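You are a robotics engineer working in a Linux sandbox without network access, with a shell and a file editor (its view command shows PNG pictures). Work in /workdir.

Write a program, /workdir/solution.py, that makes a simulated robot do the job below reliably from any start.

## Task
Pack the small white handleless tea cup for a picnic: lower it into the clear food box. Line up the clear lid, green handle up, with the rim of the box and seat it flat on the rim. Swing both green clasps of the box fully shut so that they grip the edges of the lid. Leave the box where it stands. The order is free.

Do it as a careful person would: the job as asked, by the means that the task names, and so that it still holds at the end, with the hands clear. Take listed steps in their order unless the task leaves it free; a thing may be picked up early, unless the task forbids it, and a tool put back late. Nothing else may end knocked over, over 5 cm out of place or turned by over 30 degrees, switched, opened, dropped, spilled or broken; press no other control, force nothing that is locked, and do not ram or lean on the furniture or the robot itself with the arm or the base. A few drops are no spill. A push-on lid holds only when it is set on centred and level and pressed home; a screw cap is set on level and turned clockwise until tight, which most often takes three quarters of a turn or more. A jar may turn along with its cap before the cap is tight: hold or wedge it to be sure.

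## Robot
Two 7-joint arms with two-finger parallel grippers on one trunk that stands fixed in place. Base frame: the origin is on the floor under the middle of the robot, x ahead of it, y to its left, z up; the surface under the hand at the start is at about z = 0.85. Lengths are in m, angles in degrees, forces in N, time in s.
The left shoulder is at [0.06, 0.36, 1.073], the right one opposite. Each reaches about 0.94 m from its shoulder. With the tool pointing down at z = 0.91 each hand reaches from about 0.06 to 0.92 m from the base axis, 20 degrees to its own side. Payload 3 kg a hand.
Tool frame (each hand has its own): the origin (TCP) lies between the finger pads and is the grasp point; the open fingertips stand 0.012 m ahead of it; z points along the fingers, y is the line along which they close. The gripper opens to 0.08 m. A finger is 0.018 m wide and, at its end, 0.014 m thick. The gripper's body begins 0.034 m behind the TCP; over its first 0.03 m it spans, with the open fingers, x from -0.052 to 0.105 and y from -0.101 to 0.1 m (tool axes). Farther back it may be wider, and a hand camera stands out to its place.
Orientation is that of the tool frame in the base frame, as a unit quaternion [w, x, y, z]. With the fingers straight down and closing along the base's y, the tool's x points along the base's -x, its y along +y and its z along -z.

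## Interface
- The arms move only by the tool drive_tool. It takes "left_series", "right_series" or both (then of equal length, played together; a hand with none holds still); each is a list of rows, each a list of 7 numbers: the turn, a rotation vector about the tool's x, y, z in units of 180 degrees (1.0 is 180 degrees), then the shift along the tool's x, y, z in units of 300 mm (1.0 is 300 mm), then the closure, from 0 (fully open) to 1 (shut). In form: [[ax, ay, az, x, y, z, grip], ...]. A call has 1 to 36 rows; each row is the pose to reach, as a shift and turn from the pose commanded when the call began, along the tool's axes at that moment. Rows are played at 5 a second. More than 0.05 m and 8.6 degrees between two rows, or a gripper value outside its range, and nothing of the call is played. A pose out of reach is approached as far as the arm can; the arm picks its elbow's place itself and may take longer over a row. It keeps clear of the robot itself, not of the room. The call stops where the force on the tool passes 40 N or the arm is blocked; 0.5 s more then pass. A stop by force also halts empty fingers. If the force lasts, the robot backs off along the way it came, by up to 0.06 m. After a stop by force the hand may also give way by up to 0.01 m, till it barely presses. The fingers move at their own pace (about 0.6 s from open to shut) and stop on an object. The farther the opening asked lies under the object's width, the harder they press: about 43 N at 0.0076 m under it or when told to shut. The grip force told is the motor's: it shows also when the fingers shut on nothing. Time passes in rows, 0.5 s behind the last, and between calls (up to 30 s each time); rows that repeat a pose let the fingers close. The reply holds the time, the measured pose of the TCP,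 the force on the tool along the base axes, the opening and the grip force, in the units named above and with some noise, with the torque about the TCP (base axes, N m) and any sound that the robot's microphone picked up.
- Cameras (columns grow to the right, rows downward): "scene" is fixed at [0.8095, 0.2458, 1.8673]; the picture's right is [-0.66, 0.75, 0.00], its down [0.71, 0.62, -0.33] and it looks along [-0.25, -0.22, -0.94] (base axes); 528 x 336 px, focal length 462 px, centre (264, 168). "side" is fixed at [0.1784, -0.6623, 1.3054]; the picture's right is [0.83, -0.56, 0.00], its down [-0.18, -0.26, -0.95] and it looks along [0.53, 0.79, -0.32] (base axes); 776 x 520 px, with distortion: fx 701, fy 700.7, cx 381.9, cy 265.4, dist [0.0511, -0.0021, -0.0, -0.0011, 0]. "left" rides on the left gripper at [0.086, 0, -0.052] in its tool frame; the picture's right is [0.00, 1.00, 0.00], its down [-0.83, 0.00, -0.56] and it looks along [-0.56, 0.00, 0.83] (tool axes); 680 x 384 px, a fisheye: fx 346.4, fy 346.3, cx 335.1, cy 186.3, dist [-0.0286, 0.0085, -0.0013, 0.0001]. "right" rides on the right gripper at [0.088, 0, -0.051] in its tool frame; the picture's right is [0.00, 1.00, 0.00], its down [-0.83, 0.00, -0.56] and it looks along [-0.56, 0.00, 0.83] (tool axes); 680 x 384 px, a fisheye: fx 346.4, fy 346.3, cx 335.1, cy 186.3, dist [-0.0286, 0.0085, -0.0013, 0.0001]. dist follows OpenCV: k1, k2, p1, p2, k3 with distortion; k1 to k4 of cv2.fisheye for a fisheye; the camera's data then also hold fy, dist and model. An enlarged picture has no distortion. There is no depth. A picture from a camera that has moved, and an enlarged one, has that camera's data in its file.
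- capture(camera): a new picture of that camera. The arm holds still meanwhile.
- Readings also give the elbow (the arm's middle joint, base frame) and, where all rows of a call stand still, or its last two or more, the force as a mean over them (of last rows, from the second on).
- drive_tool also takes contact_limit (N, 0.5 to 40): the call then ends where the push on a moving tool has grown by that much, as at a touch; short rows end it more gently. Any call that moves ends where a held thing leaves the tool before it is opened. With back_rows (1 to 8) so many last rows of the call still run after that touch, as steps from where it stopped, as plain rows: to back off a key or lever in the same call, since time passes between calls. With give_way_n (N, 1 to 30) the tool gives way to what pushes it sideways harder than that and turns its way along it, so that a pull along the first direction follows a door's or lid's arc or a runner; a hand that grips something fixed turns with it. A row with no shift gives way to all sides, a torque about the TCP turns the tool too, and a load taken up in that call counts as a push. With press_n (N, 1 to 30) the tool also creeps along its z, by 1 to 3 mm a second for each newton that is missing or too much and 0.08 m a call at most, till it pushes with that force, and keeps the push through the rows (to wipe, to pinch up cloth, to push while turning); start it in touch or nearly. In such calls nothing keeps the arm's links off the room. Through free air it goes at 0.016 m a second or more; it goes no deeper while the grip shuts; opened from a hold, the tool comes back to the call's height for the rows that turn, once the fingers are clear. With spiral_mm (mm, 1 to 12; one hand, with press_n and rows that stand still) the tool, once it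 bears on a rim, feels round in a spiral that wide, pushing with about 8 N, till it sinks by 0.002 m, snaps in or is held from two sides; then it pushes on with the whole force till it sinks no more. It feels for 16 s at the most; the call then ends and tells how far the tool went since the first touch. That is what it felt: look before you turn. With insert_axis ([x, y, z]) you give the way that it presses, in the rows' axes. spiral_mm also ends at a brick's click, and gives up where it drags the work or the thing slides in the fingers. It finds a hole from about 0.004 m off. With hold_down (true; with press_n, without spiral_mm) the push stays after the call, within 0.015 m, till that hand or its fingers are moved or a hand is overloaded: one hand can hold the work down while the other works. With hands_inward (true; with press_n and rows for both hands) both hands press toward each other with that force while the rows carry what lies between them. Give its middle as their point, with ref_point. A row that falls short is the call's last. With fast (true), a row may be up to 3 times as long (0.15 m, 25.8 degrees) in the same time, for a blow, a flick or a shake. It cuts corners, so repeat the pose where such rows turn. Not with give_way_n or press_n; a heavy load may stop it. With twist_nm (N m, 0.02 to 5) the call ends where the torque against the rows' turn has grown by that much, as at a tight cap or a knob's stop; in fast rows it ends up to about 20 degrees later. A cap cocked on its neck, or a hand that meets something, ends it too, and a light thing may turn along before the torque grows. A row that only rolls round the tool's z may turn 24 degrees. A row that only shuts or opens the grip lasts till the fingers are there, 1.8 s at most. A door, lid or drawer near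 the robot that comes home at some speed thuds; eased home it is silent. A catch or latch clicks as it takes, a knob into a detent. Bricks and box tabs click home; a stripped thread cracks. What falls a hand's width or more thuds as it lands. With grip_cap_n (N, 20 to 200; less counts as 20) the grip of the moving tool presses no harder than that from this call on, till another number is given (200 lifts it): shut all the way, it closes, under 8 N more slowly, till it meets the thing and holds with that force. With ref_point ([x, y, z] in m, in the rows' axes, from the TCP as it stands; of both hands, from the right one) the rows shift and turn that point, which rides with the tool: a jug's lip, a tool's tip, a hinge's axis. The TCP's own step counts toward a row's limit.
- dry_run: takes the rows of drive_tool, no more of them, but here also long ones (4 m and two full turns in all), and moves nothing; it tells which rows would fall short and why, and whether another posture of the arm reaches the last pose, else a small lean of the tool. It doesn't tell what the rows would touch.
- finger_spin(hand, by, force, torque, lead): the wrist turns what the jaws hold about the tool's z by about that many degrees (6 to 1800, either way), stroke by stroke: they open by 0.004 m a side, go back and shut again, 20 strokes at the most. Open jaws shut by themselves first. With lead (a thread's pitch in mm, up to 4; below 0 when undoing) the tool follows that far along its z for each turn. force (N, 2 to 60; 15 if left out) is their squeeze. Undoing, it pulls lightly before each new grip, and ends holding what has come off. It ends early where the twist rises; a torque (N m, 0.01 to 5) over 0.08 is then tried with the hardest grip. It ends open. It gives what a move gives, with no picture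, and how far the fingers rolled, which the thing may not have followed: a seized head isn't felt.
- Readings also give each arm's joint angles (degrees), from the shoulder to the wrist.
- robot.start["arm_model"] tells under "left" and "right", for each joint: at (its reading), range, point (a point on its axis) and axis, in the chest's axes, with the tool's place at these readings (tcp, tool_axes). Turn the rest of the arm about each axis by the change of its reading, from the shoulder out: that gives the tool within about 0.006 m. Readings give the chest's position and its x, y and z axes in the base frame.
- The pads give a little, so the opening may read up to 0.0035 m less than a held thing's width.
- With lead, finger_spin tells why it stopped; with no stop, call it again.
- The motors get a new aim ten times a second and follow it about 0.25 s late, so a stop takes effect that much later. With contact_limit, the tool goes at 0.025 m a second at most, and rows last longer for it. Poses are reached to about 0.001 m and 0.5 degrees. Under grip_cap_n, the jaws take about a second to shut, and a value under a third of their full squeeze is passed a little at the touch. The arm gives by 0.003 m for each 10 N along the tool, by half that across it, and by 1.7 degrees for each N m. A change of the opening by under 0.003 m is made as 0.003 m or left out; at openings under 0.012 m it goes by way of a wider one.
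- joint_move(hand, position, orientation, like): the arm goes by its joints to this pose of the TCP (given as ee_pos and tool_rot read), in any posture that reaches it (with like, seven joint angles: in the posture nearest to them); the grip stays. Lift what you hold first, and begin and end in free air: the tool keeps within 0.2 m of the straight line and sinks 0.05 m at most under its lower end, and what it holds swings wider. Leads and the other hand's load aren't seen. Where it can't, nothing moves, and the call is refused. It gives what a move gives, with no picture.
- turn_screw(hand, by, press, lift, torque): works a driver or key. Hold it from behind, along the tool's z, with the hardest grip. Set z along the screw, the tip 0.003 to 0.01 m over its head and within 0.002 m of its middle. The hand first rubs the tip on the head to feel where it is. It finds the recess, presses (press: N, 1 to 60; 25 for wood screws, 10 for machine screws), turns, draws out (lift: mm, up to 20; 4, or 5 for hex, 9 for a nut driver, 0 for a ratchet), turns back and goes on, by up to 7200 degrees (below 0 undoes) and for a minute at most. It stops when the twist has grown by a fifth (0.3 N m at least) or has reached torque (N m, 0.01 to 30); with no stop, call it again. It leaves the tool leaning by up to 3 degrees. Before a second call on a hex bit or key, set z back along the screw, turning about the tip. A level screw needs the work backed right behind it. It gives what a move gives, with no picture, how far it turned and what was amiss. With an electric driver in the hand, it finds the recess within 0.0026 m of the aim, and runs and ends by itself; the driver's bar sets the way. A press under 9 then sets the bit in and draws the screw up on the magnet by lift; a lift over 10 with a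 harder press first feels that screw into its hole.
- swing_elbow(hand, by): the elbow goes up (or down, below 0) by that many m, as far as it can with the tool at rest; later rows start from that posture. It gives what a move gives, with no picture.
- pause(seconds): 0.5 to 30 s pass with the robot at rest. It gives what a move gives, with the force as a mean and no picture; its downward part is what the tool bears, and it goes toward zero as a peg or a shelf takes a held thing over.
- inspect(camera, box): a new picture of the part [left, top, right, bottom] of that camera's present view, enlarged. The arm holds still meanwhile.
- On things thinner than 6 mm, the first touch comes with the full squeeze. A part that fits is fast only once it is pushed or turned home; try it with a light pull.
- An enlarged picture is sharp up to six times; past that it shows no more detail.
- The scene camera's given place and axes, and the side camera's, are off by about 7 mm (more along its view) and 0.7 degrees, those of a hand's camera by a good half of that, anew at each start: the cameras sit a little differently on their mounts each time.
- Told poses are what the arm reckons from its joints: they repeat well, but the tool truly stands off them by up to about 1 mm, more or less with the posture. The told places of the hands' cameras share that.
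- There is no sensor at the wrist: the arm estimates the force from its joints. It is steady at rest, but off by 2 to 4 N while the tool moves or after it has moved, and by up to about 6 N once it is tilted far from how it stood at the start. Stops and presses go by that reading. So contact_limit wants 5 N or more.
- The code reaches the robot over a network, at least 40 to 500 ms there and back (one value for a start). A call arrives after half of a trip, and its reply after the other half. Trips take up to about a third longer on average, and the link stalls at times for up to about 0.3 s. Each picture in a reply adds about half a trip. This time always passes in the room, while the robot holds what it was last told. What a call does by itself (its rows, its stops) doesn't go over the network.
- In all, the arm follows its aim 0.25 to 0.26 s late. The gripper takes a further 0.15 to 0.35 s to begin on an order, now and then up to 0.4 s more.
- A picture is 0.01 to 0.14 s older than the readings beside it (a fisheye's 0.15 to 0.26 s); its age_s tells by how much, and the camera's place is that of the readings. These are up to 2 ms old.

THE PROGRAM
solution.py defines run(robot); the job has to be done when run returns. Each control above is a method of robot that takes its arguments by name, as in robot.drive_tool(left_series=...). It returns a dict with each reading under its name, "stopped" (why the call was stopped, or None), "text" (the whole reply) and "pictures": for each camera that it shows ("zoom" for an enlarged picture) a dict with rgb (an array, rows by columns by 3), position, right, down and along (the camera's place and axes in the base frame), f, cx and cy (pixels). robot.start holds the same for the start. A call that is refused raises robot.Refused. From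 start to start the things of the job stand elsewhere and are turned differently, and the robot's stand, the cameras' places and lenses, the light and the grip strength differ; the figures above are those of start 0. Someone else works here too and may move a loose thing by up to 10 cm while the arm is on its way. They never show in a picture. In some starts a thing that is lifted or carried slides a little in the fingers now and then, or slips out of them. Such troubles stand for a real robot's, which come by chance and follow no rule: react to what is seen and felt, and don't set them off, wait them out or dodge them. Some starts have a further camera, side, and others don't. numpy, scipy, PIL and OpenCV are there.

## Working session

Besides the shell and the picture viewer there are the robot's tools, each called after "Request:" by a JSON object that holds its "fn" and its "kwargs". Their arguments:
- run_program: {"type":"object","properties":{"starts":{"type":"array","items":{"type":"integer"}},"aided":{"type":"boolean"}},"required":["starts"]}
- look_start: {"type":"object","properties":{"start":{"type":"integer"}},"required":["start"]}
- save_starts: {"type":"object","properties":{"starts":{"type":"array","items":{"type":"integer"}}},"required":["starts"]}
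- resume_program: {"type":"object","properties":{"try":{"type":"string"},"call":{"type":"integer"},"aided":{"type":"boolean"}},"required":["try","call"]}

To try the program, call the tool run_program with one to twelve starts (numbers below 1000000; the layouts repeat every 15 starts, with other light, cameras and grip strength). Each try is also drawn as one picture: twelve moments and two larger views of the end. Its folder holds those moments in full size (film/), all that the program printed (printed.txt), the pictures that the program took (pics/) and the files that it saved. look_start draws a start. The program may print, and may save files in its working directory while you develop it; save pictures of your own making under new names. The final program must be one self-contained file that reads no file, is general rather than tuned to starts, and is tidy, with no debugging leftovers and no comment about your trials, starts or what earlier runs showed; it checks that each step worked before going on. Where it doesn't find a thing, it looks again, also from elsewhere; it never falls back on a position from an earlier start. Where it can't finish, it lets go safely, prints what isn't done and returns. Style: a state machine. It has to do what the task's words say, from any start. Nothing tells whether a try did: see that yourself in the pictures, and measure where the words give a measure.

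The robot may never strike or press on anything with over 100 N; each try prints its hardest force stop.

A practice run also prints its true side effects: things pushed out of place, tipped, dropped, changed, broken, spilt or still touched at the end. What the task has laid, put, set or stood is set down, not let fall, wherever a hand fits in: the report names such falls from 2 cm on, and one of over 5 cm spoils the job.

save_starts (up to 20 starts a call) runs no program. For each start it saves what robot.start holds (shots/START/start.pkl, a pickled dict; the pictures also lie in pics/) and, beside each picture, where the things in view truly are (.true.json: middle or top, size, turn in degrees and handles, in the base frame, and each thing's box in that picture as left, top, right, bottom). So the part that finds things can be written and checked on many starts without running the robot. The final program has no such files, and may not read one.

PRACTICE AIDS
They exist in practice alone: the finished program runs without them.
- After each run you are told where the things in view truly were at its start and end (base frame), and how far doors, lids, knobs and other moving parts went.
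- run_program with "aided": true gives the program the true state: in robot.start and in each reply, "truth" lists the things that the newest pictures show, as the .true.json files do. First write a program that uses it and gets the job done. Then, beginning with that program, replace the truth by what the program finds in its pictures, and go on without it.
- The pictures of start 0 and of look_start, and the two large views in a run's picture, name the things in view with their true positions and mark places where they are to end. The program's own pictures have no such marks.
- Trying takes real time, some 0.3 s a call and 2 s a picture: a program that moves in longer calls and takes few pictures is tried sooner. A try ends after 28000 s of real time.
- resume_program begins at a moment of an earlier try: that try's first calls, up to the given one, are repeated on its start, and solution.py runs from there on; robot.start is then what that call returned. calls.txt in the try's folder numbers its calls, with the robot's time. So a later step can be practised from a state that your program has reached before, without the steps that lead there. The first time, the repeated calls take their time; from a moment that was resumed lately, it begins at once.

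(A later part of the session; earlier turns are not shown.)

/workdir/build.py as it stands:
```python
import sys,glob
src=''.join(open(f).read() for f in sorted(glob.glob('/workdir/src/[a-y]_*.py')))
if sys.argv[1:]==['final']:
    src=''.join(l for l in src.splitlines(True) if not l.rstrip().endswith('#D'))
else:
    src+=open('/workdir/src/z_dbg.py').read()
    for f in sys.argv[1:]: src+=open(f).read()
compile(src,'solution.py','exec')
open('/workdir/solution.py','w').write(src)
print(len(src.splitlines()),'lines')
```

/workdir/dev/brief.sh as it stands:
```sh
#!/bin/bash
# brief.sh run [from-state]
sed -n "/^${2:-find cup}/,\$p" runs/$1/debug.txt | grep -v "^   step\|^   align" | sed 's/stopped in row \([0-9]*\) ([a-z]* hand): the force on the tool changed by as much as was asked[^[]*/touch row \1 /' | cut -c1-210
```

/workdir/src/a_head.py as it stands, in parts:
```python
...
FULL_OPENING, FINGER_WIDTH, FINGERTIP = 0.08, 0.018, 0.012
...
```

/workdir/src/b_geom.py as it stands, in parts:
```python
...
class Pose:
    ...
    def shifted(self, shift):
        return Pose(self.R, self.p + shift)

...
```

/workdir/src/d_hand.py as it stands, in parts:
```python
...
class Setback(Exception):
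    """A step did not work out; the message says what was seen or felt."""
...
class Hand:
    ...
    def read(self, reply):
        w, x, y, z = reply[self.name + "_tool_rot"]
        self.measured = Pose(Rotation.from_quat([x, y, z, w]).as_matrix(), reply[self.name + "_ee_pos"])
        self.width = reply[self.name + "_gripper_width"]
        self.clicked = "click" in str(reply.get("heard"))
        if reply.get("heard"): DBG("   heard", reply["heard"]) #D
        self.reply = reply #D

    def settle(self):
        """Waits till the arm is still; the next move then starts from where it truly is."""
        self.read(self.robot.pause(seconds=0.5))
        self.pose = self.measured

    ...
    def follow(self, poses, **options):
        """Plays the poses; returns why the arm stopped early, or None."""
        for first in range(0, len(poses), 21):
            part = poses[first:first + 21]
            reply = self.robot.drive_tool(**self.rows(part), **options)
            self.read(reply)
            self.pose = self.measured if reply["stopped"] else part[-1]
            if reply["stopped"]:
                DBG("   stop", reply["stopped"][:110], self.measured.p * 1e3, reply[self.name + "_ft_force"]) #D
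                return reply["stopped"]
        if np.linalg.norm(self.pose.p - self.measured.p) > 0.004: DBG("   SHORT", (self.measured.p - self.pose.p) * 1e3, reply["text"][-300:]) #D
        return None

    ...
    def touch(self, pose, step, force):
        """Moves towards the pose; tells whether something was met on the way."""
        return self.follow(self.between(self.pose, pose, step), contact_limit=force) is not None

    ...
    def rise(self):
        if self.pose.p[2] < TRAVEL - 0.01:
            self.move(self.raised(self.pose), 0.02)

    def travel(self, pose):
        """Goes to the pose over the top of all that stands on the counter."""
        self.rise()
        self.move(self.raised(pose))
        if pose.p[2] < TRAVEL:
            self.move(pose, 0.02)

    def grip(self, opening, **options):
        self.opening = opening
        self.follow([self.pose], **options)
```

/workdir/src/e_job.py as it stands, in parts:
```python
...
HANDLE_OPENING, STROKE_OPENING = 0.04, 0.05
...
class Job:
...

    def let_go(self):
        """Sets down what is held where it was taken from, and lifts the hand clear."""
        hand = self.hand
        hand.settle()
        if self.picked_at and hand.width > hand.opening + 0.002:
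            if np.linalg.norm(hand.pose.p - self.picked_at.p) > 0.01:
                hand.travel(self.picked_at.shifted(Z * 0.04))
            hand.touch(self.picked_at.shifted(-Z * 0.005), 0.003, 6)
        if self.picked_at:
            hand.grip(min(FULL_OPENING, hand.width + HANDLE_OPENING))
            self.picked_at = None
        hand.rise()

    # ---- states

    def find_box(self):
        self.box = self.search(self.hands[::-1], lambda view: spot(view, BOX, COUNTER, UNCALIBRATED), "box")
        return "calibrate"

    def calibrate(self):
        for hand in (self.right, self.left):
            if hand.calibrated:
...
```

View /tmp/m.png

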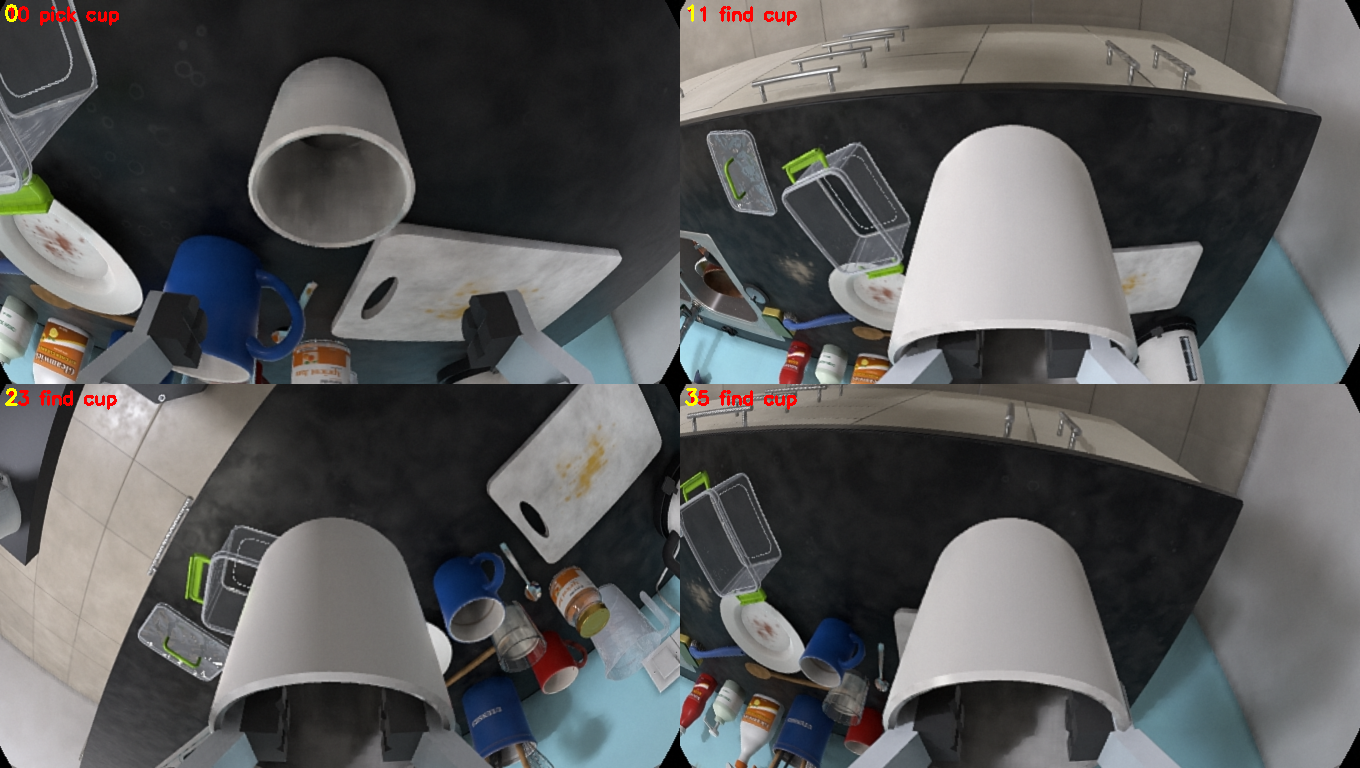

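View /workdir/runs/024_start14/film.png

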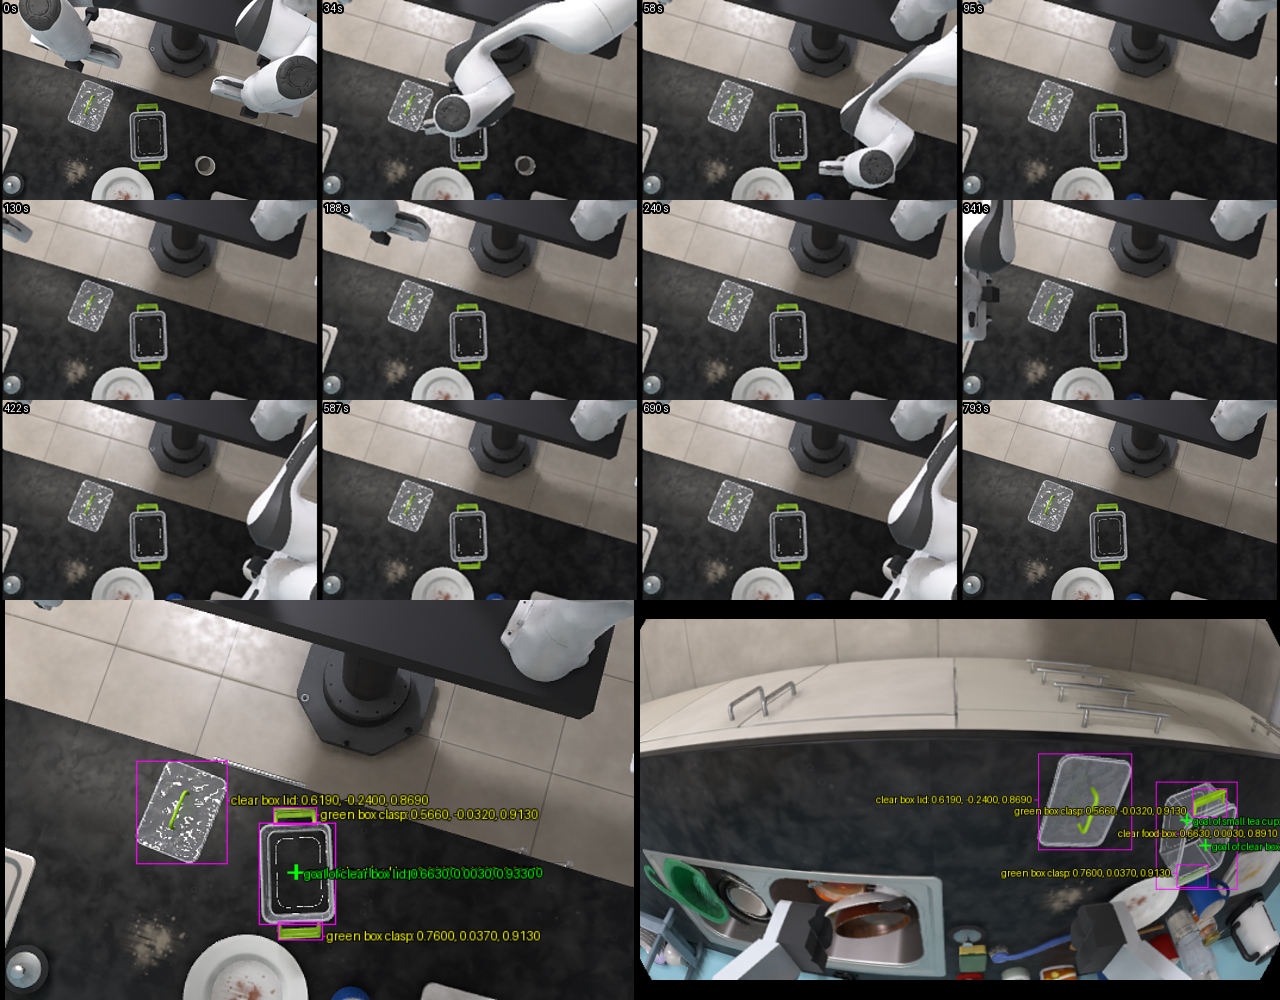

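```bash
cd /workdir && cat > dev/x_slip.py <<'EOF'

def run(robot):
    print(robot.start["text"])
    for k in range(3):
        r = robot.pause(seconds=0.5)
        print(r["clock"], r["left_gripper_width"], r["left_grip_force"], r.get("heard"))
    r = robot.capture(camera="left")
    print([t for t in r["truth"] if "cup" in t["name"]])
EOF
python3 build.py dev/x_slip.py; dev/brief.sh 024_start22 "find lid" | head -120
```

```text
977 lines
find lid 75.2
  look#13 right t 81.8  cup [0.649, 0.207, 0.889] 74.0 0; box [0.648, 0.207, 0.891] 97.0 0; lid [0.636, -0.186, 0.869] -19.0 0; c 100.0; c 100.0;
   spot lid 1.10
   fit lid q 0.61 green 1.00 [ 636.1 -186.1  850. ] yaw 71.18 tilt 0.76 moved [1.1 1.4 0.7]
pick lid 81.8
   chose left cost 1.58 strain 0.23 spare 0.029 twist [-21, -21, 67] yaw -109 lean 6 []
  look#14 left t 93.6  cup [0.649, 0.207, 0.889] 74.0 0; box [0.648, 0.207, 0.891] 97.0 0; lid [0.636, -0.186, 0.869] -19.0 0; c 100.0; c 100.0;
   fit lid q 0.66 green 0.96 [ 636.4 -185.4  848. ] yaw 71.34 tilt 0.35 moved [ 0.2  0.7 -2. ]
  look#15 left t 98.1  cup [0.649, 0.207, 0.889] 74.0 0; box [0.648, 0.207, 0.891] 97.0 0; lid [0.723, -0.155, 0.869] -22.0 0; c 100.0; c 100.0;
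   fit lid q 0.11 green 0.00 [ 648.2 -181.5  849.4] yaw 75.18 tilt 8.59 moved [11.8  3.9  1.5]
find lid 101.6
  look#16 right t 110.6  cup [0.649, 0.207, 0.889] 74.0 0; box [0.648, 0.207, 0.891] 97.0 0; lid [0.723, -0.155, 0.869] -22.0 0; c 100.0; c 100.0;
   spot lid 1.10
   fit lid q 0.58 green 0.99 [ 723.6 -154.9  849.3] yaw 68.52 tilt 0.73 moved [3.6 0.1 0. ]
pick lid 110.6
   chose right cost 1.94 strain 0.54 spare 0.024 twist [7, 7, -82] yaw 68 lean 14 []
  look#17 right t 117.0  cup [0.649, 0.207, 0.889] 74.0 0; box [0.648, 0.207, 0.891] 97.0 0; lid [0.723, -0.155, 0.869] -22.0 0; c 100.0; c 100.0;
   fit lid q 0.83 green 1.00 [ 723.4 -154.2  850.3] yaw 68.23 tilt 0.17 moved [-0.2  0.6  1. ]
  look#18 right t 121.5  cup [0.649, 0.207, 0.889] 74.0 0; box [0.648, 0.207, 0.891] 97.0 0; lid [0.723, -0.155, 0.869] -22.0 0; c 100.0; c 100.0;
   fit lid q 0.49 green 0.56 [ 723.4 -154.5  850.5] yaw 68.28 tilt 0.18 moved [-0.  -0.2  0.2]
   width 0.0059
  look#19 right t 124.3  cup [0.649, 0.207, 0.889] 74.0 0; box [0.648, 0.207, 0.891] 97.0 0; lid [0.724, -0.155, 0.869] -22.0 0; c 100.0; c 100.0;
   fit lid q 0.70 green 0.48 [ 723.9 -154.7  850.7] yaw 68.04 tilt 0.17 moved [ 0.7 -0.1  0.2]
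seat lid 126.6
  look#20 right t 131.9  cup [0.649, 0.207, 0.889] 74.0 0; box [0.648, 0.207, 0.891] 97.0 0; lid [0.622, 0.204, 0.985] -83.0 0; c 100.0; c 100.0;
   fit lid q 0.47 green 0.22 [622.1 204.4 966.9] yaw 7.07 tilt 0.03 moved [-0.3  0.  -0.1]
   fit box q 0.62 green 0.17 [648.3 207.2 850.2] yaw 6.82 tilt 0.07 moved [ 0.  -0.3  1. ]
  look#21 right t 134.7  cup [0.649, 0.207, 0.889] 74.0 0; box [0.648, 0.207, 0.891] 97.0 0; lid [0.648, 0.207, 0.967] -83.0 0; c 100.0; c 100.0;
   fit lid q 0.47 green 0.14 [648.8 207.7 949. ] yaw 6.50 tilt 1.19 moved [0.3 0.7 0.8]
   stop touch row 12 [637.9 204.6 961.4] [-0.9, -1.0, 0.1]
   landed True [0.4 0.3 3.5] yaw 0.19 [-1.2, -0.9, 0.1]
  look#22 right t 146.8  cup [0.649, 0.207, 0.889] 74.0 0; box [0.648, 0.207, 0.891] 97.0 0; lid [0.623, 0.203, 0.985] -82.0 1; c 100.0; c 100.0;
   fit lid q 0.52 green 0.15 [623.  204.4 967.6] yaw 7.07 tilt 0.39 moved [-0.3  0.4 -0.1]
   fit box q 0.63 green 0.17 [648.3 207.2 850.5] yaw 6.82 tilt 0.06 moved [0.  0.  0.2]
  look#23 right t 149.7  cup [0.649, 0.207, 0.889] 74.0 0; box [0.648, 0.207, 0.891] 97.0 0; lid [0.648, 0.206, 0.967] -83.0 1; c 100.0; c 100.0;
   fit lid q 0.48 green 0.14 [648.3 206.7 948.8] yaw 6.57 tilt 0.18 moved [ 0.  -0.2  0. ]
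   stop touch row 8 [638.  204.  960.8] [-1.8, 0.4, -1.0]
   landed True [ 0.3 -0.6  3. ] yaw 0.20 [-1.8, 0.2, -0.8]
  look#24 right t 166.6  cup [0.648, 0.207, 0.889] 74.0 0; box [0.648, 0.207, 0.891] 97.0 0; lid [0.623, 0.204, 0.987] -83.0 2; c 100.1; c 100.1;
   fit lid q 0.53 green 0.16 [623.  205.  968.8] yaw 6.48 tilt 0.67 moved [0.2 0.4 0.1]
   fit box q 0.65 green 0.17 [648.1 206.6 850.4] yaw 7.17 tilt 0.10 moved [-0.2 -0.6 -0.1]
  look#25 right t 169.5  cup [0.648, 0.207, 0.889] 74.0 0; box [0.648, 0.207, 0.891] 97.0 0; lid [0.649, 0.205, 0.966] -82.0 1; c 100.1; c 100.1;
   fit lid q 0.45 green 0.15 [649.  206.1 948.2] yaw 7.06 tilt 0.13 moved [ 0.2 -0.1  0.2]
   stop touch row 8 [638.3 203.9 963.4] [-1.3, 0.1, 0.7]
   landed True [ 1.9 -0.3  5.6] yaw -0.22 [-1.8, 0.1, 0.6]
  look#26 right t 183.0  cup [0.648, 0.207, 0.889] 74.0 0; box [0.648, 0.207, 0.891] 97.0 0; lid [0.623, 0.202, 0.986] -82.0 1; c 100.1; c 100.1;
   fit lid q 0.53 green 0.15 [622.7 202.1 967.8] yaw 7.48 tilt 0.14 moved [-0.2 -0.3 -0.2]
   fit box q 0.66 green 0.18 [647.9 206.4 850.4] yaw 7.15 tilt 0.08 moved [-0.2 -0.2  0. ]
  look#27 right t 185.9  cup [0.648, 0.207, 0.889] 74.0 0; box [0.648, 0.207, 0.891] 97.0 0; lid [0.647, 0.206, 0.967] -82.0 1; c 100.1; c 100.1;
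   fit lid q 0.48 green 0.16 [646.9 206.4 948.8] yaw 7.06 tilt 0.50 moved [ 0.3  0.3 -0.1]
   stop touch row 12 [636.1 203.8 958.7] [-2.0, -0.5, 0.1]
   landed True [-1.4  0.1  0.5] yaw -0.31 [-2.4, -1.0, -0.5]
check box 202.3
  look#28 right t 206.6  cup [0.648, 0.207, 0.889] 74.0 0; box [0.647, 0.206, 0.891] 98.0 0; lid [0.647, 0.205, 0.947] -82.0 0; c 100.2; c 100.2;
   fit covered q 0.56 green 1.00 [646.6 205.9 850.4] yaw 7.29 tilt 0.05 moved [-1.4 -0.5 -0. ]
   clasp 50.0 0.85 shut 0.50 open 0.85
   clasp 118.0 0.88 shut 0.22 open 0.88
shut clasp 206.6
   chose left cost 18.30 strain 0.33 spare 0.038 twist [-114, -114] yaw -173 lean 8 [8, False, -1]
  look#29 left t 216.9  cup [0.648, 0.207, 0.889] 74.0 0; box [0.647, 0.206, 0.891] 98.0 0; lid [0.647, 0.205, 0.947] -82.0 0; c 100.2; c 100.2;
   fit covered q 0.58 green 1.00 [646.9 206.  848.7] yaw 7.83 tilt 0.05 moved [ 0.3  0.1 -1.7]
  look#30 left t 222.3  cup [0.648, 0.207, 0.889] 74.0 0; box [0.647, 0.206, 0.891] 98.0 0; lid [0.647, 0.205, 0.947] -82.0 0; c 100.2; c 100.2;
   clasp 104.0 0.93 shut 0.00 open 0.93
   at clasp [-0.4 -0.6  0.4]
   heard click
check box 238.9
  look#31 left t 243.1  cup [0.641, 0.206, 0.889] 74.0 0; box [0.64, 0.205, 0.891] 98.0 0; lid [0.64, 0.205, 0.947] -82.0 0; c 100.2; c 0.1;
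   fit covered q 0.57 green 1.00 [640.5 205.2 848.6] yaw 8.06 tilt 0.06 moved [-6.4 -0.8 -0.2]
   clasp 4.0 0.94 shut 0.94 open 0.80
   clasp 106.0 0.80 shut 0.41 open 0.80
shut clasp 243.1
   chose left cost 0.02 strain 0.02 spare 0.348 twist [71, 69] yaw 8 lean 15 [15, False, -1]
  look#32 left t 248.8  cup [0.641, 0.206, 0.889] 74.0 0; box [0.64, 0.205, 0.891] 98.0 0; lid [0.64, 0.205, 0.947] -82.0 0; c 100.2; c 0.1;
   clasp 98.0 0.93 shut 0.00 open 0.93
   at clasp [-0.7 -0.3 -0.4]
   heard click
check box 265.3
  look#33 left t 269.4  cup [0.649, 0.206, 0.889] 75.0 0; box [0.649, 0.206, 0.891] 98.0 0; lid [0.649, 0.205, 0.947] -82.0 0; c -0.0; c 0.0;
   fit covered q 0.60 green 1.00 [649.4 206.  848.9] yaw 8.23 tilt 0.06 moved [8.9 0.8 0.3]
   clasp 4.0 0.94 shut 0.94 open 0.78
   clasp 4.0 0.91 shut 0.91 open 0.79
```

Request:
{"fn": "resume_program", "kwargs": {"try": "024_start14", "call": 41, "aided": true}}

```text
start 14: the program ran to its end; ended at 74 s after 4 calls; force stops 0; side effects: none; picture: runs/025_start14/film.png
truly, at the start (base frame, m): small tea cup middle [0.702, 0.219, 0.885], turned -101.0 degrees; clear food box middle [0.663, 0.003, 0.891], turned -70.0 degrees; clear box lid middle [0.619, -0.24, 0.869], turned -94.0 degrees; clear box top [0.663, 0.003, 0.933], turned -70.0 degrees; green box clasp middle [0.76, 0.037, 0.913], turned to 100.0 degrees (shut 0.0, open 150.0); green box clasp middle [0.566, -0.032, 0.913], turned to 100.0 degrees (shut 0.0, open 150.0)
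truly, at the end (base frame, m): small tea cup middle [0.702, 0.218, 0.885], turned -98.0 degrees; clear food box middle [0.663, 0.003, 0.891], turned -70.0 degrees; clear box lid middle [0.619, -0.24, 0.869], turned -94.0 degrees; clear box top [0.663, 0.003, 0.933], turned -70.0 degrees; green box clasp middle [0.76, 0.037, 0.913], turned to 100.0 degrees (shut 0.0, open 150.0); green box clasp middle [0.566, -0.032, 0.913], turned to 100.0 degrees (shut 0.0, open 150.0); mug middle [0.86, 0.18, 0.897], turned 110.0 degrees; teaspoon middle [0.94, 0.24, 0.857], turned -5.0 degrees; plastic board middle [0.87, 0.43, 0.855], turned -88.0 degrees; tumbler middle [1.0, 0.17, 0.896], turned -90.0 degrees; lunch plate middle [0.9, -0.02, 0.862], turned -90.0 degrees; lid middle [1.035, 0.29, 0.949], turned -70.0 degrees; emptied jam jar middle [1.035, 0.29, 0.901], turned -70.0 degrees; wooden spoon middle [1.055, 0.0, 0.858], turned -87.0 degrees
truly, parts that move: green box clasp turns from 0 (shut) to 150 (open) degrees: 100 at the start, 100 to 100 on the way, 100 at the end; green box clasp turns from 0 (shut) to 150 (open) degrees: 100 at the start, 100 to 100 on the way, 100 at the end; top drawer unit drawer slides from 0 (shut) to 663 (open) mm: 0 at the start, 0 to 0 on the way, 0 at the end; kettle switch turns from 0 (shut) to 14 (open) degrees: 0 at the start, 0 to 0 on the way, 0 at the end
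clock: 69.0
left_ee_pos: [0.7017, 0.2183, 0.9815]
left_tool_rot: [0.067, -0.133, 0.989, 0.008]
left_ft_force: [-0.1, 1.4, -0.1]
left_ft_torque: [-0.23, 0.06, -0.04]
left_gripper_width: 0.0563
left_grip_force: 0.0
left_joint angles: [-10.7, 22.7, 26.2, 105.8, -18.2, 48.1, 39.9]
left_elbow: [0.2541, 0.36, 1.336]
right_ee_pos: [0.4187, -0.4496, 1.1997]
right_tool_rot: [0.003, 0.0, 1.0, -0.001]
right_ft_force: [-0.2, -1.4, 0.2]
right_ft_torque: [0.09, 0.04, 0.03]
right_gripper_width: 0.08
right_grip_force: 0.0
right_joint angles: [-24.5, -34.9, 8.0, 132.8, 4.6, 81.6, -18.5]
right_elbow: [-0.0392, -0.302, 1.3789]
left joints allow a turn about the tool's z of: [270.0, -80.0]
chest position: [-0.0, 0.0, 1.0729]
chest axes: [[1.0, 0.0, 0.0001], [0.0, 1.0, 0.0], [-0.0001, 0.0, 1.0]]
stopped in row 4 (left hand): the held thing left the tool; the commanded pose is now the measured one
70.3 0.0067 0.0 None
71.7 0.0 2.8 None
73.0 0.0 2.2 None
[{'name': 'small tea cup', 'centre': [0.702, 0.218, 0.885], 'size': [0.062, 0.062, 0.07], 'yaw': -98.0, 'tilt': 0, 'foot_top_z': [0.85, 0.92]}]
```

```bash
cd /workdir && python3 - <<'EOF'
import re
p='src/d_hand.py'; s=open(p).read()
s=s.replace('''    def settle(self):
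        """Waits till the arm is still; the next move then starts from where it truly is."""
        self.read(self.robot.pause(seconds=0.5))''','''    def settle(self, seconds=0.5):
        """Waits till the arm is still; the next move then starts from where it truly is."""
        self.read(self.robot.pause(seconds=seconds))''')
s=s.replace('''                return reply["stopped"]
''','''                if "left the tool" in reply["stopped"]:
                    raise Setback("what was held has slipped out of the fingers")
                return reply["stopped"]
''')
open(p,'w').write(s)
p='src/e_job.py'; s=open(p).read()
old=s[s.index('    def let_go(self):'):s.index('    # ---- states')]
new='''    def let_go(self):
        """Sets down what is still held where it was taken from, and lifts the hand clear."""
        hand, place, self.picked_at = self.hand, self.picked_at, None
        if place:
            hand.settle(2.0)
            if hand.width > hand.opening + 0.002:
                if np.linalg.norm(hand.pose.p - place.p) > 0.01:
                    hand.travel(place.shifted(Z * 0.04))
                hand.touch(place.shifted(-Z * 0.005), 0.003, 6)
                hand.grip(min(FULL_OPENING, hand.width + HANDLE_OPENING))
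        hand.rise()
        if place:
            hand.grip(FULL_OPENING)

'''
s=s.replace(old,new)
open(p,'w').write(s)
EOF
python3 build.py; cat dev/brief.sh
```

```text
972 lines
#!/bin/bash
# brief.sh run [from-state]
sed -n "/^${2:-find cup}/,\$p" runs/$1/debug.txt | grep -v "^   step\|^   align" | sed 's/stopped in row \([0-9]*\) ([a-z]* hand): the force on the tool changed by as much as was asked[^[]*/touch row \1 /' | cut -c1-210
```

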